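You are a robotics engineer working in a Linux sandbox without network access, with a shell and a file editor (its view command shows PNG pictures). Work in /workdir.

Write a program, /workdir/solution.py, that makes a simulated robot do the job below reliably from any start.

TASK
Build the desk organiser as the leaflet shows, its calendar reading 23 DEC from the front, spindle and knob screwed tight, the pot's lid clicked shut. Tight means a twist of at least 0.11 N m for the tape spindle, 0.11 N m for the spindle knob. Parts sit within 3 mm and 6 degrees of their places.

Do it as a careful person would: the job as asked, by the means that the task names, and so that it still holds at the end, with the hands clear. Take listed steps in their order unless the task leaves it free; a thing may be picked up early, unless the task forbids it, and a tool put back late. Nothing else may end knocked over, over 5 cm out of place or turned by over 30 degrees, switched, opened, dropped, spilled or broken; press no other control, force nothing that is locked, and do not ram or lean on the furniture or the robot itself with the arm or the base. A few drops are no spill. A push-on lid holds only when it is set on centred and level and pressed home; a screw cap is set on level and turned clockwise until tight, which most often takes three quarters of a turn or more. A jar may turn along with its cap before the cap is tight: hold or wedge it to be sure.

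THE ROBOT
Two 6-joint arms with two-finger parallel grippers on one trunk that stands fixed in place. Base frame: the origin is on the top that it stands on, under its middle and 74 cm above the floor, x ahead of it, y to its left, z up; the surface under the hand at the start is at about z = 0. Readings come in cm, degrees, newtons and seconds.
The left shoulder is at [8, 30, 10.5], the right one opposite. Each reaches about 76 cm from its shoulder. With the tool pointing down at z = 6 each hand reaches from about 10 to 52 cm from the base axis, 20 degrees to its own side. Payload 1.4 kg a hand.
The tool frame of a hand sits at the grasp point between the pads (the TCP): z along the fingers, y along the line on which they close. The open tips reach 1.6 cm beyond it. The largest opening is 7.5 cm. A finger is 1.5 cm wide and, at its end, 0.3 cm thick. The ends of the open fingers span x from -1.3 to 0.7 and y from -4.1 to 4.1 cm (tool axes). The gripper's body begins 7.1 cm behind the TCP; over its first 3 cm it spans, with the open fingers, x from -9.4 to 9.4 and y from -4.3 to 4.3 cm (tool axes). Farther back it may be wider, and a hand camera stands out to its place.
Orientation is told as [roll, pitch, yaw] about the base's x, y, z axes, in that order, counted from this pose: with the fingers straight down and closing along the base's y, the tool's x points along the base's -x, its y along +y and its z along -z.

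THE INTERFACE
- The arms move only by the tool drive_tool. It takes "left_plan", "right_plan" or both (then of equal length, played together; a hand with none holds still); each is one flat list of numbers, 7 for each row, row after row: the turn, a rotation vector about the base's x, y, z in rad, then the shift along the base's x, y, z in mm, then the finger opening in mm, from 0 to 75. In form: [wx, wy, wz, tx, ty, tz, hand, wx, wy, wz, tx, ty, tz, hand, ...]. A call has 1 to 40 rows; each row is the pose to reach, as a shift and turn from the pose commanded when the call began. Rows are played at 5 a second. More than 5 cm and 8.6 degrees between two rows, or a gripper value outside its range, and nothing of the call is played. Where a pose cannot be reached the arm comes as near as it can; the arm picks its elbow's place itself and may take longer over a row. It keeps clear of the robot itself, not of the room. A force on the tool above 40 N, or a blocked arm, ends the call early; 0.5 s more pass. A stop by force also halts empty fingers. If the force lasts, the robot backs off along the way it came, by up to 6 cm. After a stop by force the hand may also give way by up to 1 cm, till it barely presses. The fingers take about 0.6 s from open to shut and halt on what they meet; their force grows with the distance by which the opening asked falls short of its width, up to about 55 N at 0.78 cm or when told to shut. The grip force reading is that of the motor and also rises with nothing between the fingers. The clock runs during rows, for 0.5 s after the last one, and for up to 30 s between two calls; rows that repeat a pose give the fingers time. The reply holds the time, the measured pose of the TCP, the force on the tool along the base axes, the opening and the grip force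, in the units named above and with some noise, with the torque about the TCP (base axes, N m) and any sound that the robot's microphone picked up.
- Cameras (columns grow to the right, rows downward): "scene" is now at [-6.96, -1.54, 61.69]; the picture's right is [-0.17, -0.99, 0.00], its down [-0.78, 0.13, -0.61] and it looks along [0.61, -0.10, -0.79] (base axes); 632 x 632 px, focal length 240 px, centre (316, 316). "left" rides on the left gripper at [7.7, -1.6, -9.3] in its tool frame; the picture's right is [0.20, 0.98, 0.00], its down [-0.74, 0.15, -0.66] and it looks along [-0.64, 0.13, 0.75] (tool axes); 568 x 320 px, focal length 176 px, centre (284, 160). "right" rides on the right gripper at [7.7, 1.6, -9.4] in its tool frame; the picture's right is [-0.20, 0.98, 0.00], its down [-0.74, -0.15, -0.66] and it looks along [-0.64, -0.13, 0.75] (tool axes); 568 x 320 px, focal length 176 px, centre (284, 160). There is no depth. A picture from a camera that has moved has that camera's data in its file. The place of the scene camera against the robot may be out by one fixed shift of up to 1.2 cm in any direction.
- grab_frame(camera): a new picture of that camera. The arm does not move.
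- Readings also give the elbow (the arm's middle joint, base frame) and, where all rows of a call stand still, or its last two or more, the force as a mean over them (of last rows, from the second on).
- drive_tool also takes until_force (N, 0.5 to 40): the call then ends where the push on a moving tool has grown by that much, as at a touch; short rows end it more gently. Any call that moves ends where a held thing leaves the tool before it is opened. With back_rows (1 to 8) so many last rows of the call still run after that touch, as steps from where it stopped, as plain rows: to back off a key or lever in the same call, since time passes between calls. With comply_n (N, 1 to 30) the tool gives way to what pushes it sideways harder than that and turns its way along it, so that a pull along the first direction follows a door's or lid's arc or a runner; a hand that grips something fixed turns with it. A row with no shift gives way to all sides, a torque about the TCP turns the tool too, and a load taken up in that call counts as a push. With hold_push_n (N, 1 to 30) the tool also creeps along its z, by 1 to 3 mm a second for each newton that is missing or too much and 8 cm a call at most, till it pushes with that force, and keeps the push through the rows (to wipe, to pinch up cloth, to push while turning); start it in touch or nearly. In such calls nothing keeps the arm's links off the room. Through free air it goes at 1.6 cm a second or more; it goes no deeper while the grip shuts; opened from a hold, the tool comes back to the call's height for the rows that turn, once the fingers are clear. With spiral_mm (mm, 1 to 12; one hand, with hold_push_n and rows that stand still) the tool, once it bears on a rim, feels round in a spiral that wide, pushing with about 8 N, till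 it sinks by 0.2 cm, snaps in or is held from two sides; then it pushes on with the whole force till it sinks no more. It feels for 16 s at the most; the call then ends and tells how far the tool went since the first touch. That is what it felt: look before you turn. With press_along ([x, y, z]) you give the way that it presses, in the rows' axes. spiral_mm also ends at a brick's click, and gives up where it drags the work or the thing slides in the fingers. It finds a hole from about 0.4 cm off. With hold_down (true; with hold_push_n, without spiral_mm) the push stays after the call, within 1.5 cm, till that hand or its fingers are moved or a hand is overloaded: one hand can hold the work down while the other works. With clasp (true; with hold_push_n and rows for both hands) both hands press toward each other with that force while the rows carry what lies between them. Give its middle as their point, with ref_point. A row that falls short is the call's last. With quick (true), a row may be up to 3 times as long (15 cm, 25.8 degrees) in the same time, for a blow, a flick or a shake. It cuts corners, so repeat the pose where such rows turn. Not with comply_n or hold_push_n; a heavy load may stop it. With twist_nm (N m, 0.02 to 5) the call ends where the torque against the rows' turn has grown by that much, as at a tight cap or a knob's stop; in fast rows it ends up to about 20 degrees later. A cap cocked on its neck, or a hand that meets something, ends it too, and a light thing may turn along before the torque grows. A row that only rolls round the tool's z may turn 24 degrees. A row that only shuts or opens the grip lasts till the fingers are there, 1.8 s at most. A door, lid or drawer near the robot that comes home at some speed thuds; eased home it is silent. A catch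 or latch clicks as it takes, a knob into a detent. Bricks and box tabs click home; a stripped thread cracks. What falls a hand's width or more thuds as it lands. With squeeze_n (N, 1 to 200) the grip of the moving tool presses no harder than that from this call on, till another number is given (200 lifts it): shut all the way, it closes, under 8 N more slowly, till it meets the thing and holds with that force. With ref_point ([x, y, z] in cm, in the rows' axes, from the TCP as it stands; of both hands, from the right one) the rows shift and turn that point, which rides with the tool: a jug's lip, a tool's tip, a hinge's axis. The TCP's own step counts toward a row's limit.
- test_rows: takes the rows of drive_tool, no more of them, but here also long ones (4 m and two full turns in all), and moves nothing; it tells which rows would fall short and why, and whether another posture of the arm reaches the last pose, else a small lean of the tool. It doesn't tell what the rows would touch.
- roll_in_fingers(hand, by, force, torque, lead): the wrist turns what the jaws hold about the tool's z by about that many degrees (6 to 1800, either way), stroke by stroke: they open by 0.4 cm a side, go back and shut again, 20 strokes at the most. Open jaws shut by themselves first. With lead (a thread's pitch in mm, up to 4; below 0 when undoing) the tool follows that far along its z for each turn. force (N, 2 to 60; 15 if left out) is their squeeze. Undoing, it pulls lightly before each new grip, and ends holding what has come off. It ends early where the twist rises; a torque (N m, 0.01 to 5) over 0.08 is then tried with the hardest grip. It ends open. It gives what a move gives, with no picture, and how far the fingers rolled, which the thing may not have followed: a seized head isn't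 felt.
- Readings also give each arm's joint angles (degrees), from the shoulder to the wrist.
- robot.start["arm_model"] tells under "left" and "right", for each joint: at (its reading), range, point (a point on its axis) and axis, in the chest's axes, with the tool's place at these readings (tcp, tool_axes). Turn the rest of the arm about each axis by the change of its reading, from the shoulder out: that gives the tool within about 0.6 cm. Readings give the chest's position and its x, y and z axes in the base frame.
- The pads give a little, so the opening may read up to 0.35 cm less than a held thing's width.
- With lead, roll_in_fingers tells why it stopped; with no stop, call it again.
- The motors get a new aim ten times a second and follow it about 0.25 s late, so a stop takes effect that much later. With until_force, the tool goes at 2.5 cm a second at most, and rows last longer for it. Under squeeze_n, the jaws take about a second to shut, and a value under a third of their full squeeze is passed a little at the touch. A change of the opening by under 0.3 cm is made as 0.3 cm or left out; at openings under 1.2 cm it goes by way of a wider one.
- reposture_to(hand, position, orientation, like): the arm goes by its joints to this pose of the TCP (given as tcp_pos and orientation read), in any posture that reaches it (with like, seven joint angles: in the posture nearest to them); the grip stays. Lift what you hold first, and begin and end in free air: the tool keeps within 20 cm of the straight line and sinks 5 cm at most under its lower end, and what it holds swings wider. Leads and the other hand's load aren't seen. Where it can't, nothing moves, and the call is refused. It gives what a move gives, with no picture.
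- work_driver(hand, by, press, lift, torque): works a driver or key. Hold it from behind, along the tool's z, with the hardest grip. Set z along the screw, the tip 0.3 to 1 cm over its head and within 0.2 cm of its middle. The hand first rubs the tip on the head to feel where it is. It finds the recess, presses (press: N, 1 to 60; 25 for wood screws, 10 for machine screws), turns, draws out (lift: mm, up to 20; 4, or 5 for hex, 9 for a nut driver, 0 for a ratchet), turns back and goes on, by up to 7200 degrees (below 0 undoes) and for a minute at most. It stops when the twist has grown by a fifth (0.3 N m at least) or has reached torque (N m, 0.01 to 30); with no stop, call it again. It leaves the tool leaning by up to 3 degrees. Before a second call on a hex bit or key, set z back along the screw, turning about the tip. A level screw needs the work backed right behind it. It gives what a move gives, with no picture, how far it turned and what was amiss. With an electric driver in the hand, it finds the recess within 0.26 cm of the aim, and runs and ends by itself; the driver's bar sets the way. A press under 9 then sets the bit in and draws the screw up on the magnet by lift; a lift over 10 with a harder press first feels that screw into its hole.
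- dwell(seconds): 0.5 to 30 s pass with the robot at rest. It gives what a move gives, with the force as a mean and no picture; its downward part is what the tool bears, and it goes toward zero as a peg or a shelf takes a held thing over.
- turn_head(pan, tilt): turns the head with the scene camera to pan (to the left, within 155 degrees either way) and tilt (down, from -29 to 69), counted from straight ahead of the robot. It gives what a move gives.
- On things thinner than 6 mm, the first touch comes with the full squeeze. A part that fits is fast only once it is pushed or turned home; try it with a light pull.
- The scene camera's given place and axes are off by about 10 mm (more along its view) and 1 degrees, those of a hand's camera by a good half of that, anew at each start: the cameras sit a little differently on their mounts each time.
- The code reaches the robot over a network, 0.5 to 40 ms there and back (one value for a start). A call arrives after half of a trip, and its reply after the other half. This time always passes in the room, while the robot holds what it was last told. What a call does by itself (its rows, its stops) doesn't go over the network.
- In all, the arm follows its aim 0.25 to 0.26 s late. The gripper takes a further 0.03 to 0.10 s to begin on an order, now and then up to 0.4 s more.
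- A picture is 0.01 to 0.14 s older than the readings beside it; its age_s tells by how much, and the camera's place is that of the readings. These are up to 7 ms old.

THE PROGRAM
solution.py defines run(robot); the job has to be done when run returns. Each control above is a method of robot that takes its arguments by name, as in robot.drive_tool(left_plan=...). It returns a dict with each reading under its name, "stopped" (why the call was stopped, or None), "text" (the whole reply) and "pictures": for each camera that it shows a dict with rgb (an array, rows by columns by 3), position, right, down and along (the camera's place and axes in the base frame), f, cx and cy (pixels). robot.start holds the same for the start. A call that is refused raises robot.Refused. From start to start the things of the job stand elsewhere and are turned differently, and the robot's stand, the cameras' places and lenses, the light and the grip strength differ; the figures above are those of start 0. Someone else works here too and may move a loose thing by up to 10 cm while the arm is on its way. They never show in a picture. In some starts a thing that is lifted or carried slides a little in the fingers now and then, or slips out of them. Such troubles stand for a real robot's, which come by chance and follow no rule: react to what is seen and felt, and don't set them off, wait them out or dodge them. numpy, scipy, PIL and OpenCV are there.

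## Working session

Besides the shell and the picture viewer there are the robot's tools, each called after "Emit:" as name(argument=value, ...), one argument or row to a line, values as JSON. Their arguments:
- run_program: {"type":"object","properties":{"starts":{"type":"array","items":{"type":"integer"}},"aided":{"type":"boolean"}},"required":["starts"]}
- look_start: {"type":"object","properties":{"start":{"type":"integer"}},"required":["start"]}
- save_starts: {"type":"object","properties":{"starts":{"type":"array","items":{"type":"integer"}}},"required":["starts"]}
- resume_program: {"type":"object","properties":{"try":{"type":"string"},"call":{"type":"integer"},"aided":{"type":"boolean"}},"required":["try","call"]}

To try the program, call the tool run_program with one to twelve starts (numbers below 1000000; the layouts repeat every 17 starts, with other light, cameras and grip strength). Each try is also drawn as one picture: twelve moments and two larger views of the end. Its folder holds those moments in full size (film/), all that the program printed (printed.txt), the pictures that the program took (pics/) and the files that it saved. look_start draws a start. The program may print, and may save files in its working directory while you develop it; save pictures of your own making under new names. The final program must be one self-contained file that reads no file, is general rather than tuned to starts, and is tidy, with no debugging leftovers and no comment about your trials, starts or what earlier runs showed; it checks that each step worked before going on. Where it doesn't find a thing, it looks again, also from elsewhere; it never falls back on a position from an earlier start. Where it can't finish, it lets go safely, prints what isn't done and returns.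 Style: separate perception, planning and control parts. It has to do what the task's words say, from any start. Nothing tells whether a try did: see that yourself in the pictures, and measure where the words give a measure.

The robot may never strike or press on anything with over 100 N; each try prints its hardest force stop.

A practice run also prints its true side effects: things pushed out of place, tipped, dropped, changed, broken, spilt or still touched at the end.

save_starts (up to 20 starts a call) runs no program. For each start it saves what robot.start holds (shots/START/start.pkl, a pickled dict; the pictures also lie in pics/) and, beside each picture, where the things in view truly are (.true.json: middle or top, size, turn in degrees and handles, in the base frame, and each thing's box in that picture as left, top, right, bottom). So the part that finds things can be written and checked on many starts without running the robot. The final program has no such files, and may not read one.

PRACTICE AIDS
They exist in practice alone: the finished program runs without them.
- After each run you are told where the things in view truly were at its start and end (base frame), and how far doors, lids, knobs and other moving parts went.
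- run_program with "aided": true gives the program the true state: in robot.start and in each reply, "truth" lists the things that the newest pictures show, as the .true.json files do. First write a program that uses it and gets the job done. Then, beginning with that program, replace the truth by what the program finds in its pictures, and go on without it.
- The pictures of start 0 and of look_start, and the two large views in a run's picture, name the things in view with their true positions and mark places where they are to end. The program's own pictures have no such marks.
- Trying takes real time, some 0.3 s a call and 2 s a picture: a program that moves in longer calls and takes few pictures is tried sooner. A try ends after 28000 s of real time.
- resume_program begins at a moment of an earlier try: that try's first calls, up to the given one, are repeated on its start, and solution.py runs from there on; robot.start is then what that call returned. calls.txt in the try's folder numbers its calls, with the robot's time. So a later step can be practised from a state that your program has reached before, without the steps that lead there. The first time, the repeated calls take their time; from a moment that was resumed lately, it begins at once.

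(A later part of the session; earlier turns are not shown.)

```bash
cd /workdir && cat src/50_routes.py src/55_moves.py
```

```text
# ---------------------------------------------------------------------------
# Planning: free space, routes and viewpoints
# ---------------------------------------------------------------------------

ROOM = 1.6
TALLEST_PART = 10.5
# How far the gripper goes for a radian of each joint.
LEVERS = np.array([40, 35, 30, 24, 18, 12])
PARKED = {"left": hand_pose((26, 44, 17), 35 * DEG, 8 * DEG), "right": hand_pose((6, -56, 17), -90 * DEG, 8 * DEG)}


def padded(points, pad):
    return np.c_[points, np.full(len(points), pad)]


@functools.cache
def surface_of(solid, step):
    return solid.surface(step)


def gripper_body(opening):
    """Points on the gripper, each with the padding that it needs."""
    fingers = [padded(surface_of(solid, 0.7 if solid.centre[2] > -2 else 1.3) + side * opening / 2 * Y, 0.0)
               for side, solid in FINGER_SOLIDS]
    return np.vstack(fingers + [padded(surface_of(solid, 2.4), 0.4) for solid in (RAIL, MOTOR, CAMERA_ARM)])


def loaded_body(opening, part, in_hand):
    load = [padded(apply(in_hand, surface_of(solid, 1.2)), 0.0) for solid in part.shape.solids]
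    return np.vstack([gripper_body(opening)] + load)


class Space:
    """What one arm can run into; alone takes it that the other arm has made way.
    Each obstacle has the clearance that a grasp should keep from it."""

    def __init__(self, world, side, without=None, alone=False):
        self.hand = world.hands[side]
        other_arm = [] if alone else world.arm_solids(SIDES[1 - SIDES.index(side)])
        rows = [(solid, place, 1.0, ROOM) for solid, place in other_arm + [(POST, pose())]]
        for thing in world.known():
            if thing is not without and thing.parent is not self.hand:
                pad = 0.7 if thing.name == "leaflet" or not (thing.sure or thing.fixture) else 0.0
                wish = 0.3 if thing.fixture and not pad else 0.8 if thing.seated else ROOM
                rows += [(solid, place, pad, wish) for solid, place in thing.placed_solids()]
        self.obstacles = [row[:3] for row in rows]
        self.wishes = np.array([0.3] + [row[3] for row in rows])
        self.blind = bool(world.missing())

    def gaps(self, joints, body):
        """For each posture, its height over the table and its distance from each obstacle."""
        points, tools = self.hand.frames_at(joints)
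        shares = np.linspace(0.2, 1, 5)[:, None]
        links = [points[:, [i]] + shares * (points[:, [i + 1]] - points[:, [i]]) for i in (2, 3)]
        cloud = np.concatenate([apply_each(tools, body[:, :3])] + links, 1)
        pads = np.r_[body[:, 3], np.full(10, 4.5)]
        lowest = cloud[..., 2] - pads
        gaps = np.full((len(joints), len(self.obstacles) + 1), 2 * ROOM)
        gaps[:, 0] = lowest.min(1)
        low, high = (cloud - pads[:, None]).min(1), (cloud + pads[:, None]).max(1)
        for column, (solid, place, pad) in enumerate(self.obstacles, 1):
            corners = apply(place, solid.corners)
            least, most = corners.min(0) - 2 * ROOM - pad, corners.max(0) + 2 * ROOM + pad
            near = ((high > least) & (low < most)).all(1)
            rows, columns = np.nonzero(near[:, None] & (lowest < most[2]))
            if len(rows):
                distances = solid.distance(apply(inverse(place), cloud[rows, columns])) - pads[columns] - pad
                np.minimum.at(gaps[:, column], rows, distances)
        return gaps

    def clearance(self, joints, body):
        """For each posture, its clearance and how little a route should like it."""
        gaps = self.gaps(joints, body)
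        clearance = np.minimum(gaps.min(1), gaps[:, 0] - TALLEST_PART * self.blind)
        return clearance, 0.5 * np.maximum(2 * ROOM - clearance, 0) ** 2 + 0.3 * np.maximum(TALLEST_PART + ROOM - gaps[:, 0], 0)

    def rise_to_open(self, opening):
        """How far the hand has to rise before its fingers can safely take another opening."""
        change = abs(opening - self.hand.opening)
        if change < 0.3:
            return 0.0
        body = np.vstack([gripper_body(width) for width in np.linspace(self.hand.opening, opening, 2 + int(change))])
        gaps = self.gaps(self.hand.joints_for(shifted(self.hand.pose, np.arange(7)[:, None] * Z)), body)
        return float(np.minimum(gaps.min(1), 0.5).argmax())

    def waypoints(self, start, end, count, random):
        """Postures above and between two others; where the wrist can bend no farther, the tool leans outward."""
        chain = self.hand.chain
        shifts = random.normal(0, 0.4, (count, 3))
        shifts[:6], shifts[:, 2] = 0, 1
        shifts *= np.r_[1.5, 3, 5, 7, 10, 13, random.uniform(2, 16, count - 6)][:, None]
        a, b = (chain.solve(shifted(chain.forward(joints), shifts)) for joints in (start, end))
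        middles = a + random.uniform(0, 1, (count, 6)) * (b - a)
        middles += random.normal((0, -8, 4, 0, 0, 0), (5, 12, 12, 8, 8, 15), (count, 6)) * DEG
        return np.clip(np.vstack([a, b, middles]), chain.LOW + DEG, chain.HIGH - DEG)

    def route(self, start, end, body, count=24):
        """The postures and clearances along a safe way, or None. Legs are checked once they look best."""
        if self.gaps(end[None], body).min() < -0.2:
            return None
        nodes = np.vstack([start, end, self.waypoints(start, end, count, np.random.default_rng(count))])
        clearance, dislike = self.clearance(nodes, body)

        def needed(joints):
            away = np.linalg.norm((joints[:, None] - nodes[:2]) * LEVERS, axis=2)
            return np.minimum((clearance[:2] - 0.15 + 0.1 * np.maximum(away - 8, 0)).min(1), ROOM)

        lengths = np.linalg.norm((nodes[:, None] - nodes) * LEVERS, axis=2)
        weights = np.where(clearance >= needed(nodes), 1 + dislike, math.inf)
        costs, legs = (lengths + 1e-6) * (weights[:, None] + weights) / 2 + 1, {}
        while len(legs) < 25 * count:
            _, before = dijkstra(costs, indices=0, return_predecessors=True)
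            if before[1] < 0:
                break
            way = [(before[1], 1)]
            while way[0][0]:
                way.insert(0, (before[way[0][0]], way[0][0]))
            if all(leg in legs for leg in way):
                return [np.concatenate(column) for column in zip(*(legs[leg] for leg in way))]
            for a, b in set(way) - set(legs):
                joints = np.linspace(nodes[a], nodes[b], 2 + int(lengths[a, b] / 1.5))
                gaps, dislikes = self.clearance(joints, body)
                legs[a, b] = joints, gaps
                costs[a, b] = lengths[a, b] * (1 + dislikes.mean()) + 1 if (gaps >= needed(joints)).all() else math.inf
        return self.route(start, end, body, 3 * count) if count < 70 else None


def reach_cost(hand, joints):
    margin = hand.chain.margin(joints)
    return np.where(margin > DEG, 3 * DEG / np.maximum(margin, DEG), math.inf)


def next_sight(world, part, busy):
    """A thing that is still in doubt and the point to look at for it, or None twice."""
    here = world.hands[busy or "right"].pose[:3, 3]
    sights = [(thing, thing.pose[:3, 3]) for thing in world.known()
              if not (thing.fixture or thing.holder or thing.sure and (thing.legible or thing is not part))]
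    for thing in world.missing():
        near = np.exp(-0.5 * (np.linalg.norm(world.ground - world.likely_place(thing), axis=1) / 13) ** 2)
        chance = (near + 0.01) * np.exp(-world.searched) ** 0.7
        spread = np.exp(-(np.linalg.norm(world.ground[:, None] - world.ground, axis=2) / 8) ** 2)
        sights.append((thing, world.ground[(spread @ chance).argmax()]))
    return min(sights, key=lambda sight: norm(sight[1] - here), default=(None, None))


def plan_view(world, thing, target, earlier, busy):
    """An arm and its posture for a close look at a point, unlike the earlier camera places."""
    shapes = np.array(list(itertools.product(np.arange(-180, 180, 15) * DEG, (0, 5, 11), (4 * DEG, 14 * DEG, 28 * DEG))))
    yaws, backs, leans = shapes.T
    spots = target * [1, 1, 0] - backs[:, None] * (rot_z(yaws) @ X) + 15.5 * Z
    tools, options = hand_pose(spots, yaws, leans), []
    for side, hand in world.hands.items():
        if world.load_of(hand):
            continue
        joints = hand.joints_for(tools)
        cameras = tools @ world.cameras[side].local
        sight = target - cameras[:, :3, 3]
        costs = reach_cost(hand, joints) + np.linalg.norm(sight, axis=1) / 4 + 1.5 * (side != busy)
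        costs += np.linalg.norm((joints - hand.joints) * LEVERS, axis=1) / 40
        costs += 8 * np.maximum(0.85 - (unit(sight) * cameras[:, :3, 2]).sum(1), 0)
        if thing.known and thing.kind.round and not thing.legible:
            costs -= 15 * abs(unit(sight) @ thing.pose[:3, 2])
        if thing.known and thing.kind.slots and thing.was_sure:
            costs -= 8 * abs(unit(sight) @ thing.pose[:3, 1])
        for place in earlier:
            costs += 6 * np.exp(-(np.linalg.norm(cameras[:, :3, 3] - place, axis=1) / 8) ** 2)
        options += [(costs[i], side, joints[i], tools[i]) for i in np.argsort(costs)[:40] if costs[i] < math.inf]
    spaces, best = {side: Space(world, side, alone=True) for side in SIDES}, (math.inf, None, None)
    for cost, side, joints, tool in sorted(options, key=lambda row: row[0]):
        if cost < best[0] and spaces[side].gaps(joints[None], gripper_body(WIDEST)).min() > ROOM:
            cost += 8 * world.hidden_share(side, tool, target, WIDEST)
            best = min(best, (cost, side, joints), key=lambda row: row[0])
    return best[1:]
# ---------------------------------------------------------------------------
# Planning: grasps, and the moves that bring a part to its seat
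# ---------------------------------------------------------------------------

PICK_GAP, RELEASE_GAP = 0.7, 0.2
REGRASP_COST = 6.0
# grasp is the tool's pose in the part's axes. spot is the part's pose on the table, or None
# for its seat, where it is to be turned by spin.
Move = collections.namedtuple("Move", "side grasp width spin spot")


@functools.cache
def grasps_of(kind):
    """Tool poses in a part's axes, the width between the pads in each, and its cost."""
    rows = []
    for grip in kind.grips:
        first = X if grip.closing @ Z else -Z
        for angle in np.arange(-180, 180, 7.5):
            along = rot(grip.closing * angle * DEG) @ first
            rotation = np.c_[np.cross(grip.closing, along), grip.closing, along]
            rows += [(pose(point - depth * along, rotation), grip.width, 0.4 * i + 0.8 * k)
                     for i, point in enumerate(grip.points) for k, depth in enumerate(grip.depths)
                     if abs(angle) <= grip.lean]
    return [np.array(column) for column in zip(*rows)]


def way_out(tool):
    """The most upward direction in which open fingers can leave what is between them."""
    return unit(Z - tool[:3, 1] * tool[2, 1])


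def way_out_length(part, place, tool):
    """How far the open fingers have to go to be clear of the part."""
    top = apply(place, part.shape.corners)[:, 2].max()
    return max(top + 1.0 - apply(tool, 1.6 * Z)[2], 2.0)


def screw_stroke(world, side, part, grasp, sense):
    """The postures along the longest stroke that an arm can make round a part on its stud."""
    hand, seat = world.hands[side], seat_pose(world, part)
    angles = sense * np.arange(48) * 5 * DEG
    heights = seat_error(world, part)[0][2] + PITCH * np.minimum(angles, 0) / (2 * math.pi)
    spins = rot_z(yaw_of(inverse(seat) @ hand.pose @ inverse(grasp)) + angles)
    joints = hand.joints_for(seat @ pose(heights[:, None] * Z, spins) @ grasp)
    margins = hand.chain.margin(joints)
    gaps = Space(world, side, part).gaps(joints, gripper_body(part.shape.size[0] + 2 * PICK_GAP)).min(1)
    free = (margins >= min(4 * DEG, margins[0])) & (gaps >= min(0.3, gaps[0] - 0.2))
    return np.vstack([hand.joints, joints[1:max(2, np.r_[free, False].argmin())]])


def free_spots(world, part):
    """Poses in which the part could be put down on flat, open ground."""
    points = grid_points((13, 46), (-62, 24), 3.0)
    radius = part.shape.radius
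    around = world.floor((points[:, None] + circle(radius + 1, sides=12)).reshape(-1, 2)).reshape(len(points), -1)
    floors = world.floor(points)
    room = np.linalg.norm(points[:, None] - [hand.chain.foot[:2] for hand in world.hands.values()], axis=2).min(1) - 12
    for thing in world.known():
        if thing is not part and thing.name not in ("tray", "rack"):
            level = apply(inverse(thing.pose), np.c_[points, floors + 1])
            room = np.minimum(room, thing.shape.distance(level) - radius)
    merit = np.where((np.ptp(np.c_[around, floors], axis=1) < 0.1) & (room > 1.5), np.minimum(room, 7), -math.inf)
    merit -= 0.06 * sum(np.linalg.norm(points - place[:2, 3], axis=1) for place in (part.pose, seat_pose(world, part)))
    attitudes = []
    for rest, turn in itertools.product(part.kind.rests, [UPRIGHT] if part.kind.round else part.kind.turns):
        if abs(rest @ turn @ part.shape.size)[2] < 5 or part.kind.round:
            attitudes += [rot_z(yaw * DEG) @ rest @ turn for yaw in range(0, 360 if part.kind.round else part.kind.period, 15)]
    attitudes = np.reshape(attitudes, (-1, 3, 3))
    heights = -(attitudes[:, 2] @ part.shape.corners.T).min(1)
    spots = []
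    while len(spots) < 12 and merit.max() > -math.inf:
        best = merit.argmax()
        spots.append(pose(np.r_[points[best], floors[best]] + heights[:, None] * Z, attitudes))
        merit[np.linalg.norm(points - points[best], axis=1) < 7] = -math.inf
    return np.reshape(spots, (-1, 4, 4))


class MovePlanner:
    """Searches for the cheapest chain of picks and placings, with either arm, from where a part
    lies to its seat. Costs are rough at first, and are made exact only along the best chain."""

    def __init__(self, world, part):
        self.world, self.part, self.kind = world, part, part.kind
        self.grasps, self.widths, self.preferences = grasps_of(part.kind)
        if part.holder:
            self.grasps = np.concatenate([inverse(part.local)[None], self.grasps])
            self.widths, self.preferences = np.r_[part.held_width + 0.1, self.widths], np.r_[0, self.preferences]
        self.spaces = {side: Space(world, side, part, alone=True) for side in SIDES}
        self.places, self.roles = np.zeros((0, 4, 4)), np.zeros(0, str)
        self.costs, self.exact = np.zeros((0, 2 * len(self.grasps))), set()
        self.add(part.pose @ self.kind.spins, "source")
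        if part.holder:
            held = (0, len(self.grasps) * (part.holder is world.hands[SIDES[1]]))
            self.costs[:] = math.inf
            self.costs[held], self.exact = 0.0, {held}
        self.add(seat_pose(world, part) @ self.kind.spins, "seat")

    def add(self, places, role):
        tools = places[:, None] @ self.grasps
        down, cant = -tools[..., 2, 2], abs(tools[..., 2, 1])
        bottoms = (places[:, 2, :3] @ self.part.shape.corners.T).min(1) + places[:, 2, 3]
        lowest = (tools[..., 2, :] @ np.array([(0.7, 0, 1.6, 1), (-0.55, 0, 1.6, 1), (-9.2, 0, -6.3, 1)]).T).min(-1)
        fit = (down > 0.3) & (cant < 0.4) & (lowest > bottoms[:, None])
        if role == "seat" and self.kind.fastening:
            fit &= self.grasps[:, 2, 2] < -0.993
        costs = np.full((len(places), 2, len(self.grasps)), math.inf)
        for index, side in enumerate(SIDES):
            hand = self.world.hands[side]
            joints = hand.joints_for(tools[fit])
            reach = reach_cost(hand, joints) + 5 * (role == "seat" and self.kind.fastening == "screw") * (joints[:, 5] > 0)
            costs[:, index][fit] = reach + (np.arccos(down[fit].clip(-1, 1)) / (25 * DEG)) ** 2 + 4 * cant[fit]
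        costs += self.preferences / 2
        self.places, self.roles = np.concatenate([self.places, places]), np.r_[self.roles, [role] * len(places)]
        self.costs = np.vstack([self.costs, costs.reshape(-1, self.costs.shape[1])])

    def column(self, column):
        index, grasp = divmod(column, len(self.grasps))
        return SIDES[index], self.grasps[grasp], self.widths[grasp]

    def crowding(self, row, column):
        """The cost of what stands near the gripper on its way in and out."""
        side, grasp, width = self.column(column)
        space, place, seat = self.spaces[side], self.places[row], self.roles[row] == "seat"
        tool = place @ grasp
        length = max(way_out_length(self.part, place, tool), seat * (self.kind.entry + 2.0))
        joints = space.hand.joints_for(shifted(tool, np.linspace(0, length, 6)[:, None] * way_out(tool)))
        opening = min(width + 2 * (RELEASE_GAP if seat else PICK_GAP), WIDEST)
        body = gripper_body(opening)
        gaps = space.gaps(joints, body).min(0)
        own = (self.part.shape.distance(apply(grasp, body[:, :3])) - body[:, 3]).min()
        if min(gaps.min(), own) < (0.0 if seat else 0.1) or space.hand.chain.margin(joints).min() < DEG / 2:
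            return math.inf
        hidden_share = self.world.hidden_share(side, shifted(tool, length * Z), place[:3, 3], opening, self.part)
        return 0.6 * np.maximum(1 / (gaps + 0.05) - 1 / space.wishes, 0).sum() + 3 * hidden_share

    def cheapest(self):
        """The cost of the best chain by the present costs, and its links: from, column, to."""
        ahead, stages = np.where(self.roles == "seat", 0.0, math.inf), []
        for _ in range(3 if "spot" in self.roles else 1):
            landing = self.costs + np.where(self.roles == "source", math.inf, ahead)[:, None]
            total = self.costs + landing.min(0) + REGRASP_COST
            stages.append((total.argmin(1), landing.argmin(0)))
            ahead = np.where(self.roles == "seat", 0.0, total.min(1))
        row = np.where(self.roles == "source", ahead, math.inf).argmin()
        cost, chain = ahead[row], []
        for columns, rows in reversed(stages):
            if cost < math.inf and self.roles[row] != "seat":
                chain.append((row, columns[row], rows[columns[row]]))
                row = chain[-1][2]
        return cost, chain

    def search(self, rounds):
        for _ in range(rounds):
            cost, chain = self.cheapest()
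            rough = {(row, column) for start, column, end in chain for row in (start, end)} - self.exact
            if not rough:
                return cost, chain
            for entry in rough:
                self.costs[entry] += self.crowding(*entry)
            self.exact |= rough
        unchecked = np.ones(self.costs.shape, bool)
        unchecked[tuple(zip(*self.exact))] = False
        kept, self.costs = self.costs, np.where(unchecked, math.inf, self.costs)
        best, self.costs = self.cheapest(), kept
        return best

    def first_move(self):
        """The move to make now, or None."""
        cost, chain = self.search(400)
        if cost > 2 * REGRASP_COST + 6 and not self.part.seated:
            self.add(free_spots(self.world, self.part), "spot")
            cost, chain = self.search(300)
        if cost == math.inf:
            return None
        start, column, end = chain[0]
        side, grasp, width = self.column(column)
        spin = self.kind.spins[start]
        if self.roles[end] == "spot":
            return Move(side, spin @ grasp, width, None, self.places[end] @ inverse(spin))
        return Move(side, spin @ grasp, width, self.kind.spins[end - len(self.kind.spins)] @ inverse(spin), None)
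```

```bash
cd /workdir && cat src/60_arm.py exp/trace.py
```

```text
# ---------------------------------------------------------------------------
# Control: moving one arm
# ---------------------------------------------------------------------------


class Setback(Exception):
    """A step did not go as planned."""


class Arm:
    """Brings a hand's true pose where it is wanted. Each command leads by as much as its joint trails."""

    TRAIL = Hand.FRICTION + Hand.BACKLASH

    def __init__(self, robot, world, side):
        self.robot, self.world, self.side = robot, world, side
        self.hand = world.hands[side]
        self.chain = self.hand.chain
        self.command, self.opening = self.hand.joints, self.hand.opening
        self.snapped = False

    def drive(self, rows, **options):
        """Plays rows of joint commands in one call. Tells whether nothing stopped the arm."""
        origin, tools = self.chain.forward(self.command), self.chain.forward(np.array(rows))
        turns = Rotation.from_matrix(tools[:, :3, :3] @ origin[:3, :3].T).as_rotvec()
        plan = np.c_[turns, 10 * (tools[:, :3, 3] - origin[:3, 3]), np.full(len(tools), 10 * min(self.opening, WIDEST))]
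        reply = self.robot.drive_tool(**{f"{self.side}_plan": plan.ravel().tolist()}, **options)
        self.world.read(reply, self.side, rows)
        self.command = self.hand.reading if reply["stopped"] else rows[-1]
        self.snapped |= any(sound in str(reply.get("heard")) for sound in ("snap", "click"))
        part = self.world.load_of(self.hand)
        if part and self.opening == 0 and self.hand.opening < part.held_width - 0.35:
            part.dropped()
            raise Setback(f"the {part.name} slipped out")
        return not reply["stopped"]

    def play(self, path, speeds, pace=7 * DEG, pause=False, **options):
        """Follows some postures, at speeds in cm a row and turning by pace a row at most;
        with pause the fingers move first."""
        tools = self.chain.forward(path)
        steps = np.diff(path, axis=0)
        lengths = np.maximum(np.linalg.norm(np.diff(tools[:, :3, 3], axis=0), axis=1),
                             0.6 * np.linalg.norm(steps * LEVERS, axis=1))
        turns = Rotation.from_matrix(tools[1:, :3, :3] @ tools[:-1, :3, :3].swapaxes(1, 2)).magnitude()
        gone = lengths.cumsum() - lengths / 2
        speeds = np.minimum(speeds, 0.3 + 0.6 * np.minimum(gone, lengths.sum() - gone))
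        times = np.r_[0, (np.maximum(lengths / speeds, turns / pace) + 1e-6).cumsum()]
        ticks = np.linspace(0, times[-1], math.ceil(times[-1]) + 1)
        postures = np.transpose([np.interp(ticks, times, column) for column in path.T])
        rows, lead, last = [self.command] * pause, self.lead(), self.hand.joints
        for joints in postures[1:]:
            moving = abs(joints - last) > 0.04 * DEG
            lead, last = np.where(moving, self.TRAIL * np.sign(joints - last), lead), np.where(moving, joints, last)
            rows.append(joints + lead)
        rows.append(rows[-1])
        return all(self.drive(chunk, **options) for chunk in np.array_split(rows, math.ceil(len(rows) / 40)))

    def lead(self):
        """The share of the command's lead over the readings that friction accounts for."""
        return np.clip(self.command - self.hand.joints, -1.2 * self.TRAIL, 1.2 * self.TRAIL)

    def relax(self):
        """In free air the command cannot be far from the readings."""
        self.command = self.hand.joints + self.lead()

    def ease(self):
        """Takes the push off whatever the tool bears on."""
        for _ in range(2):
            if (abs(self.command - self.hand.joints) > 2 * self.TRAIL).any():
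                self.drive(np.linspace(self.command, self.hand.joints, 4)[1:])

    def glide(self, goal, speed=1.5, leeway=0.5 * DEG, **options):
        """Moves the tool along a straight line, as far as the joints' ranges let it."""
        step = difference(self.hand.pose, goal)
        shares = np.linspace(0, 1, 3 + int(2 * norm(step[:3]) + 20 * norm(step[3:])))
        path = self.hand.joints_for(np.array([nudged(self.hand.pose, share * step) for share in shares]))
        if self.chain.margin(path[1:]).min() < -leeway:
            raise Setback("a place is out of reach")
        path = np.clip(path, self.chain.LOW, self.chain.HIGH)
        path[0] = self.hand.joints
        return self.play(path, speed, **options)

    def move(self, goal, speed=1.5):
        """A straight move through free air."""
        if not self.glide(goal, speed):
            raise Setback("the arm was stopped")
        self.relax()

    def settle(self, goal, tolerance, point=(0, 0, 0), height_weight=1.0):
        """Corrects the tool's pose until a point in its axes is in place."""
        for _ in range(3):
            miss = apply(goal, point) - apply(self.hand.pose, point)
            trace("settle", miss, difference(self.hand.pose, goal)[3:] / DEG)
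            if norm(miss * [1, 1, height_weight]) < tolerance and norm(difference(self.hand.pose, goal)[3:]) < tolerance / 7:
                break
            self.move(goal)

    def travel(self, joints, opening=None):
        """Goes to a posture, round everything that is known; empty fingers take a new opening."""
        space, load = Space(self.world, self.side), self.world.load_of(self.hand)
        if opening is not None:
            rise = space.rise_to_open(opening)
            if rise:
                self.glide(shifted(self.hand.pose, rise * Z), 1.0, math.pi)
            self.opening = opening
        width = max(self.hand.opening, self.opening)
        route = space.route(self.hand.joints, joints, loaded_body(width, load, load.local) if load else gripper_body(width))
        if route is None:
            raise Setback("there is no free way")
        if not self.play(route[0], np.clip(route[1][1:], 0.8, 3.0 if load else 3.5)):
            raise Setback("the arm was stopped")
        self.relax()

    def park(self):
        self.travel(self.hand.joints_for(PARKED[self.side]), None if self.world.load_of(self.hand) else WIDEST)

    def withdraw(self, part, opening):
        """Opens the fingers and takes them up and away from a part."""
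        self.ease()
        tool, self.opening = self.hand.pose, min(opening, WIDEST)
        goal = shifted(tool, way_out_length(part, part.pose, tool) * way_out(tool))
        if not any(self.glide(goal, 1.0, math.pi, pause=True) for _ in range(2)):
            raise Setback("the arm was stopped")
        self.relax()

    def grip(self, squeeze):
        self.opening = 0
        self.drive([self.command], squeeze_n=squeeze)

    def rub(self, goal, sweep, drift):
        """Swings the tool to and fro about a pose, while it drifts to one side and the other."""
        swings = np.sin(np.arange(41) * math.pi / 4)
        drifts = np.interp(np.arange(41), (0, 6, 14, 36, 40), (0, 0, 1, -1, 0))
        self.play(self.hand.joints_for(shifted(goal, swings[:, None] * sweep + drifts[:, None] * drift)), 0.25)

    def press(self, goal, depth, newtons):
        """Aims below a pose, which makes the soft arm bear down, up to a force."""
        self.drive(self.hand.joints_for(shifted(goal, -np.linspace(0.3, depth, 14)[:, None] * Z)), until_force=newtons)
        self.ease()


# ---- development only ----
import pickle, time, os
np.set_printoptions(precision=2, suppress=True, linewidth=200)
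T0 = time.process_time(); NCALL = [0]; JOB = [None]; WALL = collections.Counter()
_init = Job.__init__
def init(self, robot):
    _init(self, robot); JOB[0] = self
    if ONLY: self.parts = [p for p in self.parts if any(o in p.name for o in ONLY)]
class DevStop(BaseException): pass
RUBS = [0]
Job.__init__ = init
import sys, builtins
OUT = [open('log.txt', 'w'), sys.stdout]; SUMMARY = []
def print(*a, file=None, **k):
    builtins.print(*a, file=file or OUT[0], flush=True)
    if str(a[0]).startswith(('Stopped', 'Not done', 'The org')): SUMMARY.append(str(a[0])[:110])
def trace(*a):
    RUBS[0] += a[0] == 'rubbed'
    if a[0] == 'SETBACK':
        SUMMARY.append("%d %s" % (NCALL[0], str(a[1]).replace("the ", "")[:45]))
        if len(SUMMARY) > MAXSET: raise DevStop
    print(' ', *[round(float(x), 2) if isinstance(x, (float, np.floating)) else x for x in a])
def desc(T):
    z = T[:3, 2]; return '%s lean%.0f yaw%.0f' % (T[:3, 3].round(1), math.acos(min(1, -z[2])) / DEG, math.atan2(-T[0, 1], T[1, 1]) / DEG)
def trace_move(job, part, m):
    dest = m.spot if m.spot is not None else seat_pose(job.world, part) @ m.spin
    print('MOVE call %d cpu %d %s %s %s -> %s %s' % (NCALL[0], time.process_time() - T0, part.name, m.side, desc(part.pose @ m.grasp), desc(dest @ m.grasp), 'seat' if m.spot is None else 'spot'), flush=True)
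    snapshot(JOB[0])
def snapshot(job, name='snap'):
    w = job.world; S = dict(cov=w.belief.covariance, busy=job.scout.busy, world={k: getattr(w, k) for k in ('mounts', 'whites', 'searched', 'looks')}, members=[], arms={s: (a.command, a.opening) for s, a in job.arms.items()})
    for m in w.belief.members:
        d = {k: v for k, v in m.__dict__.items() if k not in ('belief', 'kind', 'shape', 'chain', 'parent')}
        if hasattr(m, 'parent'): d['parent'] = None if m.parent is None else w.belief.members.index(m.parent)
        S['members'].append(d)
    pickle.dump(S, open(name + '%04d.pkl' % NCALL[0], 'wb'))
def restore(job, path):
    S = pickle.load(open(path, 'rb')); w = job.world; w.belief.covariance = S['cov']; job.scout.busy = S['busy']; w.__dict__.update(S['world'])
    for m, d in zip(w.belief.members, S['members']):
        if 'known' in d: d['placed'] = d.pop('known')
        if 'joints' in d: d.setdefault('reading', d['joints'])
        m.__dict__.update(d)
        if d.get('parent') is not None: m.parent = w.belief.members[d['parent']]
    for s, a in job.arms.items(): a.command, a.opening = S['arms'][s]
def trace_view(w, v):
    k = 2; a = cv2.resize((255 * (v.rgb / 255.) ** .75).astype('u1'), None, fx=k, fy=k, interpolation=cv2.INTER_CUBIC); C = w.cameras[v.camera].pose
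    for t in w.known():
        P = inverse(C) @ t.pose
        if not v.shows(apply(P, t.shape.edges[::8, :3])).any(): continue
        pr = EdgeProbe(v, t.shape, P, C[2, :3], w.blockers(v, t))
        for x, y in v.project(apply(P, pr.local)): cv2.circle(a, (int((x + .5) * k * 4), int((y + .5) * k * 4)), 3, (0, 255, 0) if t.seen == w.looks else (255, 0, 0), -1, cv2.LINE_AA, 2)
    cv2.imwrite('o%04d.jpg' % NCALL[0], (a if v.camera == 'scene' else a[::-1, ::-1])[..., ::-1])
    odd = [t.name + ('' if t.known else ':missing') + ('' if t.sure or not t.known else '?') + ('' if t.legible else ':illegible') for t in w.things.values() if not t.fixture and not (t.sure and t.legible) or not t.known]
    print('  look', NCALL[0], v.camera, ', '.join(odd), flush=True)
class Spy:
    def __init__(s, robot): s.robot = robot; s.start = robot.start; s.Refused = robot.Refused; s.log = []; s.clock = 0
    def __getattr__(s, name):
        def call(**kw):
            t = time.time(); r = getattr(s.robot, name)(**kw); NCALL[0] += 1; WALL[name] += time.time() - t
            if name == 'grab_frame' and JOB[0]: snapshot(JOB[0], 'pre')
            cv2.imwrite('p%04d.png' % NCALL[0], list(r['pictures'].values())[0]['rgb'][..., ::-1]) if name == 'grab_frame' else None
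            s.log.append((name, kw, {k: v for k, v in r.items() if k != 'pictures'}, {c: {k: v for k, v in p.items() if k != 'rgb'} for c, p in r.get('pictures', {}).items()}))
            if name != 'grab_frame':
                s.clock = r['clock']
                if s.clock > CLOCK: raise DevStop
                keys = ('clock', 'left', 'right', 'chest', 'head pan', 'stops so far')
                extra = [l for l in r['text'].split('\n') if l.strip() and not l.startswith(keys)]
                side = kw.get('hand') or ('left' if 'left_plan' in kw else 'right')
                if extra or r['stopped'] or VERBOSE: print('   >', NCALL[0], name, {k: v for k, v in kw.items() if 'plan' not in k}, 't', r['clock'], 'F', r.get(side + '_wrist_force'), 'grip', r.get(side + '_opening'), r.get(side + '_gripper_force'), 'STOP' if r['stopped'] else '', extra, flush=True)
            return r
        return call
VERBOSE = False; RESUME = None; ONLY = None; CLOCK = 1700; MAXSET = 8; HOOK = None
real_run = run
def run(robot):
    spy = Spy(robot)
    try:
        if RESUME:
            NCALL[0] = int(RESUME[-8:-4]); print('FIRST', NCALL[0]); spy.start = pickle.load(open(os.path.dirname(RESUME) + '/start.pkl', 'rb'))
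            Scout.begin = lambda self: restore(JOB[0], RESUME)
        pickle.dump(spy.start, open('start.pkl', 'wb'))
        if HOOK: job = Job(spy); job.scout.begin(); return HOOK(job)
        real_run(spy)
    except DevStop: SUMMARY.append('DEVSTOP')
    finally:
        pickle.dump(spy.log, open('log.pkl', 'wb')); print('calls', NCALL[0], 'cpu', time.process_time() - T0, {k: round(v) for k, v in WALL.items()}, file=OUT[0])
        builtins.print('calls %d t %d rubs %d; ' % (NCALL[0], spy.clock, RUBS[0]) + '; '.join(SUMMARY)[-500:])
```

```bash
cd /workdir && cat src/70_job.py
```

```text
# ---------------------------------------------------------------------------
# Control: looking round, and handling the parts
# ---------------------------------------------------------------------------

SCREW_SQUEEZE, RUN_DOWN_TWIST, PROOF_TWIST = 32, 0.15, 0.19


class Scout:
    """Takes the pictures. One arm works at a time, while the other waits aside."""

    def __init__(self, robot, world, arms):
        self.robot, self.world, self.arms = robot, world, arms
        self.busy = None

    def use(self, side):
        if self.busy not in (None, side):
            self.arms[self.busy].park()
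        self.busy = side
        return self.arms.get(side)

    def take(self, camera, things=None):
        return self.world.see(camera, self.robot.grab_frame(camera=camera)["pictures"][camera], things)

    def look(self, camera):
        view = self.take(camera)
        if self.world.missing():
            self.world.search(view)
        trace_view(self.world, view)
        return view

    def overlook(self):
        self.use(None)
        self.world.search(self.look("scene"))

    def begin(self):
        """Gets the arms out of the way and takes stock of the table."""
        for side, arm in self.arms.items():
            arm.move(hand_pose(np.r_[arm.hand.pose[:2, 3], 15], 0, 6 * DEG))
            arm.park()
            self.take(side)
        self.overlook()

    def visit(self, thing, target, earlier):
        """Looks at a point from close by, and from elsewhere than before."""
        side, joints = plan_view(self.world, thing, target, earlier, self.busy)
        trace("view", thing.name, target, side)
        if side is None:
            self.world.searched += np.linalg.norm(self.world.ground - target, axis=1) < 6
            earlier.append(target)
            return
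        self.use(side).travel(joints, WIDEST)
        self.look(side)
        earlier.append(self.world.cameras[side].pose[:3, 3])

    def watch(self, side, part):
        """Looks how the held part sits in the fingers. A divider shows the hand's camera little but its edge."""
        part.loosen(part.play(inverse(part.local), 0.05, 0.01, 0.3, 1.0))
        if part.kind.slots:
            view = self.take("scene", [self.world.base, part])
            trace_view(self.world, view)
            trace("scene", part.seen == self.world.looks, self.world.base.seen == self.world.looks, difference(part.held, part.local) / [1, 1, 1, DEG, DEG, DEG], seat_error(self.world, part)[0])
        self.look(side)
        trace("held", part.seen == self.world.looks, self.world.base.seen == self.world.looks, difference(part.held, part.local) / [1, 1, 1, DEG, DEG, DEG], seat_error(self.world, part)[0])

    def examine(self, part):
        """Measures a part anew, from several sides."""
        part.unsettle()
        earlier = []
        while part.known and len(earlier) < 3:
            self.visit(part, part.pose[:3, 3], earlier)
        self.locate(part)

    def locate(self, part):
        """Looks round until the things have been made out, this part above all."""
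        world, earlier = self.world, collections.defaultdict(list)
        for _ in range(24):
            thing, target = next_sight(world, part, self.busy)
            if thing is None:
                return
            self.visit(thing, target, earlier[thing])
            if len(earlier[thing]) % 3 == 0:
                thing.doubted()
                if not thing.known:
                    self.overlook()
        if not (world.base.known and part.known and part.sure and part.legible):
            raise Setback(f"the {part.name if world.base.known else 'base'} was not found")


class Seating:
    """Brings a held part down into its seat by feel. Where it meets a rim, it is rubbed into the opening.
    A divider goes in by one corner, which is then slid to the slot's end before the rest is let down."""

    TILT, INSET = 6 * DEG, 0.7

    def __init__(self, scout, part, move):
        self.scout, self.world, self.arm = scout, scout.world, scout.arms[move.side]
        self.part, self.spin = part, move.spin
        self.bottom = part.shape.corners[:, 2].min()
        self.end = max((1, -1), key=self.reach_at) if part.kind.slots else 0

    def reach_at(self, end):
        self.end = end
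        tool = self.over_opening(self.part.kind.entry + 2.0) @ inverse(self.part.local)
        return self.arm.chain.margin(self.arm.hand.joints_for(tool))

    def place(self, height, inset=0.0, tilt=0.0):
        """The part's pose with its leading corner at a height over the seat, and short of the slot's end."""
        corner = np.array([self.end * self.part.shape.size[0] / 2, 0, self.bottom])
        local = turned(self.spin, rot_y(self.end * tilt), corner)
        return seat_pose(self.world, self.part) @ shifted(local, (-self.end * inset, 0, height))

    def over_opening(self, height):
        return self.place(height, self.INSET, self.TILT)

    def tool(self, place):
        return place @ inverse(self.part.local)

    def height(self):
        """How far the part's lowest point has yet to go."""
        local = inverse(seat_pose(self.world, self.part)) @ self.part.pose
        return apply(local, self.part.shape.corners)[:, 2].min() - self.bottom

    def lower(self, aim, enough, speed, sweep):
        """Lowers the part toward a pose; tells whether it got far enough."""
        axes = self.world.base.pose[:3, :3]
        self.arm.glide(self.tool(aim), speed)
        trace("probe", enough, np.r_[seat_error(self.world, self.part)[0][:2], self.height()])
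        if self.height() > enough:
            self.arm.rub(self.tool(shifted(aim, 0.1 * Z)), sweep * axes[:, 1], 0.2 * axes[:, 0])
            self.arm.glide(self.tool(aim), speed)
            trace("rubbed", np.r_[seat_error(self.world, self.part)[0][:2], self.height()])
        return self.height() <= enough

    def attempt(self, push):
        """One try from above; push is how far a divider is aimed beyond the slot's end."""
        arm, part, entry, proud = self.arm, self.part, self.part.kind.entry, self.part.kind.proud
        arm.move(self.tool(self.over_opening(entry + 0.5)), 0.8)
        self.scout.watch(arm.side, part)
        arm.settle(self.tool(self.over_opening(entry + 0.4)), 0.07, apply(part.local, self.bottom * Z), 0.3)
        depth = max(entry - 0.65, proud - 0.15)
        down = self.lower(self.over_opening(depth), max(entry - 0.38, proud + 0.2), 0.15, 0.35)
        if down and self.end:
            arm.glide(self.tool(self.place(depth, -push, self.TILT)), 0.2)
            arm.glide(self.tool(self.place(depth, -push)), 0.15)
            trace("slid", np.r_[seat_error(self.world, self.part)[0][:2], self.height()])
        if down and depth > proud:
            down = self.lower(self.place(proud - 0.15, -push / 2), proud + 0.2, 0.3, 0.2)
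        arm.hand.strain()
        self.scout.watch(arm.side, part)
        trace("down", down, np.r_[seat_error(self.world, self.part)[0][:2], self.height()])
        if down and seat_error(self.world, part)[0][2] < proud + 0.3:
            return True
        part.loosen(part.play(inverse(part.local), 0.12, 0.01, 0.3, 1.5))
        arm.move(shifted(arm.hand.pose, (entry + 0.3 - self.height()) * Z), 0.5)
        return False


class Fitter:
    """Picks parts up, puts them down and fastens them, and checks each of these steps."""

    def __init__(self, world, scout):
        self.world, self.scout = world, scout

    def grip(self, part, move):
        arm, planned = self.scout.use(move.side), part.pose
        tool = planned @ move.grasp
        lift = way_out_length(part, planned, tool) * way_out(tool)
        arm.travel(arm.hand.joints_for(shifted(tool, lift)), min(move.width + 2 * PICK_GAP, WIDEST))
        scene = {thing: thing.pose[:3, 3] for thing in self.world.known()}
        self.scout.look(arm.side)
        shift = difference(planned, part.pose)
        trace("pick", part.name, "seen", part.seen == self.world.looks, shift[:3], shift[3:] / DEG)
        if norm(shift[3:]) > 15 * DEG or any(not t.known or norm(t.pose[:3, 3] - at) > 1.2 for t, at in scene.items()):
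            raise Setback("something has moved")
        if part.seen != self.world.looks:
            part.sure = False
            raise Setback(f"the {part.name} was not made out")
        tool = part.pose @ move.grasp
        arm.settle(shifted(tool, lift), 0.3)
        arm.move(shifted(tool, 0.1 * Z), 1.0)
        arm.settle(tool, 0.15)
        arm.grip(part.kind.squeeze)
        trace("gripped", arm.hand.opening, move.width)
        if not -0.5 < arm.hand.opening - move.width < 0.3:
            arm.withdraw(part, move.width + 2 * PICK_GAP)
            part.unsettle()
            raise Setback(f"the fingers missed the {part.name}")
        return arm

    def pick(self, part, move):
        arm = self.grip(part, move)
        self.world.grasped(part, arm.hand, move.grasp)
        trace("grasped", setattr(part, "held", part.local))
        arm.snapped = False
        arm.move(shifted(arm.hand.pose, 2.5 * Z), 0.8)

    def carry(self, part, move, goal):
        """Brings the held part to a pose in the air; the plan must still hold when it is there."""
        arm = self.scout.use(move.side)
        arm.travel(arm.hand.joints_for(goal @ inverse(part.local)))
        scene = {thing: thing.pose[:3, 3] for thing in self.world.known() if thing is not part}
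        self.scout.watch(arm.side, part)
        if self.world.base.misses:
            self.scout.watch(arm.side, part)
        if any(not thing.known or norm(thing.pose[:3, 3] - at) > 1.2 for thing, at in scene.items()):
            raise Setback("something has moved")
        slide = difference(move.grasp, inverse(part.local))
        if norm(slide[:3]) > 0.45 or norm(slide[3:]) > 6 * DEG:
            raise Setback(f"the {part.name} has slid in the fingers")
        return arm

    def let_go(self, arm, part, opening, seated=False):
        arm.ease()
        if seated:
            self.world.lodge(part)
        else:
            part.detach()
            part.loosen(part.play(np.eye(4), 0.08, 0.08, 1.0, 1.0))
        arm.withdraw(part, opening)
        self.scout.look(arm.side)
        part.sure = part.seen == self.world.looks
        trace("released", part.sure, seat_error(self.world, part)[0], seat_error(self.world, part)[1] / DEG)

    def set_down(self, part, move):
        arm = self.carry(part, move, shifted(move.spot, 2 * Z))
        arm.move(shifted(move.spot, 0.4 * Z) @ inverse(part.local), 0.8)
        arm.glide(shifted(move.spot, -0.1 * Z) @ inverse(part.local), 0.2)
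        self.let_go(arm, part, move.width + 2 * PICK_GAP)

    def put_back(self, part):
        """Returns a held part to where it was taken; failing that, lowers it where it is."""
        side = next(side for side in SIDES if self.world.hands[side] is part.holder)
        try:
            self.set_down(part, Move(side, inverse(part.local), part.held_width, None, part.origin))
        except Setback:
            if part.holder:
                arm, height = self.scout.arms[side], apply(part.pose, part.shape.corners)[:, 2].min()
                arm.glide(shifted(arm.hand.pose, -height * Z), 0.5, math.pi, until_force=12)
                self.let_go(arm, part, part.held_width + 2 * PICK_GAP)

    def insert(self, part, move):
        """Sets the held part into its well or on its stud."""
        seating = Seating(self.scout, part, move)
        arm = self.carry(part, move, seating.over_opening(part.kind.entry + 2.0))
        if not any(seating.attempt(push) for push in (0.3, 0.5, 0.3, 0.7)):
            arm.move(seating.over_opening(part.kind.entry + 2.0) @ inverse(part.local), 0.8)
            raise Setback(f"the {part.name} did not go in")
        return arm

    def stroke(self, arm, part, grasp, proof):
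        """Turns the gripped part clockwise; tells whether the twist rose, and how far it went."""
        before, path = arm.hand.pose, screw_stroke(self.world, arm.side, part, grasp, -1)
        if proof:
            free = arm.play(path[:13], 3.0, 4 * DEG, twist_nm=PROOF_TWIST)
        else:
            free = arm.play(path, 3.0, 8 * DEG, twist_nm=RUN_DOWN_TWIST)
        angle = -yaw_of(arm.hand.pose @ inverse(before)) % (2 * math.pi)
        angle = angle if angle < 300 * DEG else 0.0
        part.local = shifted(part.local, -PITCH * angle / (2 * math.pi) * Z)
        part.loosen(doubt(0.01, 0.04, 0.1, 0))
        self.world.base.loosen(doubt(0.1, 0, 0, 0.6))
        trace("turned", angle / DEG, free, arm.hand.joints[5] / DEG)
        return not free

    def screw(self, arm, part, move):
        """Runs the gripped part down its stud, stroke by stroke, and proves it with a harder twist."""
        world, opening = self.world, move.width + 2 * PICK_GAP
        arm.ease()
        grasp, proof = inverse(part.pose) @ arm.hand.pose, False
        world.lodge(part)
        for _ in range(16):
            stiff = self.stroke(arm, part, grasp, proof)
            if proof and stiff:
                part.fastened = True
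                break
            grasp, proof, arm.opening = move.grasp, stiff, opening
            back = screw_stroke(world, arm.side, part, grasp, 1)
            arm.play(back[:14] if proof else back, 4.0, 24 * DEG, pause=True, quick=True)
            arm.relax()
            self.scout.look(arm.side)
            trace("stroke", part.seen == world.looks, seat_error(world, part)[0], world.base.pose[:3, 3], yaw_of(world.base.pose) / DEG)
            arm.grip(SCREW_SQUEEZE)
            if abs(arm.hand.opening - move.width) > 0.4:
                part.unsettle()
                break
        arm.withdraw(part, opening)
        self.scout.look(arm.side)
        shift, angle = seat_error(self.world, part)
        trace("screwed", part.seen == world.looks, shift, angle / DEG)

    def click(self, arm, part, move):
        """Presses the gripped lid down until it is heard to snap home."""
        arm.grip(FIRM)
        for depth in (2.5, 4.0):
            if not arm.snapped:
                arm.press(arm.hand.pose, depth, 32)
        part.fastened = arm.snapped
        self.let_go(arm, part, move.width + 2 * PICK_GAP, True)

    def advance(self, part):
        """Takes the part one step nearer to being in its seat and fast."""
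        world, fasten = self.world, self.screw if part.kind.fastening == "screw" else self.click
        self.scout.locate(part)
        world.review(part)
        if not (part.holder or part.seated) and norm(seat_error(world, part)[0]) < 1.5:
            self.scout.examine(part)
            world.review(part)
        if part.done:
            return
        move = MovePlanner(world, part).first_move()
        if move is None:
            raise Setback(f"there is no way to take the {part.name} to its place")
        trace_move(self, part, move)
        if part.seated:
            return fasten(self.grip(part, move), part, move)
        if not part.holder:
            self.pick(part, move)
        if move.spot is not None:
            self.set_down(part, move)
        elif part.kind.fastening:
            fasten(self.insert(part, move), part, move)
        else:
            self.let_go(self.insert(part, move), part, move.width + 2 * RELEASE_GAP, True)


# ---------------------------------------------------------------------------
# The job
# ---------------------------------------------------------------------------

ROUNDS_A_PART = 12


class Job:
    def __init__(self, robot):
        self.world = World(robot.start)
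        self.arms = {side: Arm(robot, self.world, side) for side in SIDES}
        self.scout = Scout(robot, self.world, self.arms)
        self.fitter = Fitter(self.world, self.scout)
        self.parts = [self.world.things[kind.name] for kind in PARTS]
        self.rounds = collections.Counter()

    def next_part(self):
        """The part in hand, else the first one in the leaflet's order that is not done."""
        return min((part for part in self.parts if not part.done), key=lambda part: not part.holder, default=None)

    def install(self, part):
        """Works on one part until it has been seen to sit in its place."""
        trouble = None
        while self.rounds[part] < ROUNDS_A_PART:
            self.rounds[part] += 1
            try:
                self.fitter.advance(part)
            except Setback as setback:
                trouble = setback
                trace("SETBACK", setback)
            else:
                if part.done:
                    self.world.review(part)
            if part.done:
                return
        raise Setback(f"the {part.name} could not be fitted" + (f": {trouble}" if trouble else ""))

    def inspect(self):
        """Looks over the organiser once more, and checks each part's seat."""
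        earlier = []
        for x in (-10, 0, 10):
            self.scout.visit(self.world.base, apply(self.world.base.pose, (x, 0, 4)), earlier)
        for part in self.parts:
            if part.known:
                self.world.review(part)
                trace("final", part.name, part.seen > self.world.looks - 3, seat_error(self.world, part)[0], seat_error(self.world, part)[1] / DEG)

    def assemble(self):
        while self.next_part():
            self.install(self.next_part())
            if not self.next_part():
                self.inspect()

    def finish(self):
        """Empties the hands and takes them away."""
        for part in self.parts:
            if part.holder:
                self.fitter.put_back(part)
        self.scout.use(None)


def run(robot):
    job = Job(robot)
    for stage in ((job.scout.begin, job.assemble), (job.finish,)):
        try:
            for step in stage:
                step()
        except (Setback, robot.Refused) as trouble:
            print(f"Stopped: {trouble}.")
    undone = [part.name for part in job.parts if not part.done]
    print(f"Not done: {', '.join(undone)}." if undone else "The organiser is built.")
```

```bash
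cd /workdir && cat dev/zs.py && python3 dev/zs.py 014 | cut -c1-260; ls runs | tail -8
```

```text
import glob,re,collections,sys
R=collections.defaultdict(list)
for d in sorted(sum((glob.glob('/workdir/runs/%s*/log.txt'%a) for a in sys.argv[1:]),[])):
    part=None
    for l in open(d):
        l=l.strip()
        if l.startswith('MOVE'):
            part=' '.join(l.split()[5:]).split(' left')[0].split(' right')[0]; seq=[]; R[part.split()[-1]].append((d.split('/')[3][1:].replace('start',''),seq))
        m=re.match(r'(probe|rubbed|down|released|held|screwed|slid)\b.*\[(.*?)\]',l)
        if m and part:
            z=float(m.group(2).split()[-1]); k=m.group(1)
            if k=='held' and (not seq or seq[-1][0]=='h'): continue
            seq.append({'probe':'p','rubbed':'r','down':'d','released':'R','held':'h','screwed':'S','slid':'s'}[k]+'%.2f'%z)
for k,v in R.items():
    print(k, ' | '.join(d+' '+' '.join(s) for d,s in v if any(x[0] in 'ps' for x in s)))
spindle 14_17 p1.36 r1.31 h1.38 d1.37 h1.39 p1.30 r1.25 h1.12 d1.07 h0.95 p0.92 r0.88 h0.90 d0.89 h1.60 p0.84 r0.82 h0.85 d0.83 | 14_17 p0.80 h0.80 d0.79 S0.03 | 14_18 p0.59 h0.62 d0.62 S0.03 | 14_20 p0.56 h0.62 d0.62 S0.03 | 14_21 p0.62 h0.62 d0.62 S0.01 | 14
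roll 14_17 p4.39 p-0.02 h0.00 d-0.04 R-0.01 | 14_17 p2.81 p-0.02 h-0.00 d-0.01 R-0.00 | 14_17 p1.30 p-0.06 h-0.01 d-0.04 R-0.00 | 14_18 p4.33 p-0.08 h-0.03 d-0.04 R-0.00 | 14_18 p2.95 p-0.09 h-0.06 d-0.07 R-0.02 | 14_18 p1.35 p-0.05 h-0.01 d-0.02 R-0.02 | 14_2
knob 14_17 p0.65 h0.70 d0.70 S0.13 | 14_18 p0.55 h0.61 d0.59 S0.11 | 14_20 p0.57 h0.63 d0.63 S0.06 | 14_21 p0.70 h0.74 d0.74 S0.10 | 14_26 p0.69 h0.70 d0.69 S0.08
divider 14_17 p0.68 s0.76 p0.09 h0.05 d0.02 R-0.01 | 14_17 p0.60 s0.64 p0.08 h0.10 d0.02 R-0.00 | 14_17 p1.42 r1.39 h2.06 d1.48 h2.17 p0.67 s0.46 p0.24 r0.27 h0.32 d0.26 h1.83 p1.49 r1.44 h1.90 d1.38 h2.13 p0.64 s0.65 p0.18 h0.22 d0.15 R-0.00 | 14_17 p0.62 s0.
cube 14_17 p-0.07 h-0.04 d-0.08 R-0.00 | 14_17 p0.23 r-0.00 h-0.00 d-0.02 R-0.02 | 14_18 p-0.10 h-0.03 d-0.05 R-0.02 | 14_18 p0.56 r0.51 h0.55 d0.53 h1.06 p0.49 r0.51 h0.55 d0.53 h1.06 p0.57 r0.49 h0.54 d0.52 h1.14 p0.36 r0.32 h0.38 d0.34 | 14_18 p0.49 r0.55 h
bar 14_17 p0.61 r0.31 h0.27 d0.26 h0.92 p0.53 r0.53 h0.54 d0.51 h1.51 p0.53 r0.54 h0.50 d0.49 h0.93 p0.55 r0.31 h0.29 d0.25 | 14_17 p0.00 h0.05 d0.05 R-0.02 | 14_21 p0.23 h0.21 d0.21 R-0.02 | 14_26 p0.45 r0.12 h0.11 d0.08 R0.01
pot 14_17 p0.05 h0.08 d0.06 R0.00 | 14_21 p0.03 h0.04 d0.02 R-0.04 | 14_26 p-0.02 h-0.02 d-0.03 R-0.03
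lid 14_17 p0.08 h0.10 d0.09 R-0.04 | 14_21 p0.03 h0.05 d0.05 R-0.00 | 14_26 p0.06 h0.07 d0.07 R-0.03
cup 14_17 p0.43 r0.05 h0.07 d0.06 R-0.02 | 14_17 p-0.02 h0.00 d-0.02 R-0.01 | 14_17 p0.11 h0.12 d0.11 R-0.01 | 14_21 p-0.00 h0.02 d0.02 R0.01 | 14_21 p0.51 r0.50 h0.58 d0.55 h1.15 p-0.02 h0.04 d0.03 R-0.02 | 14_21 p0.52 r0.45 h0.52 d0.50 h1.27 p0.47 r0.46 h0.5
013_start8
013_start9
014_start17
014_start18
014_start20
014_start21
014_start22
014_start26
```

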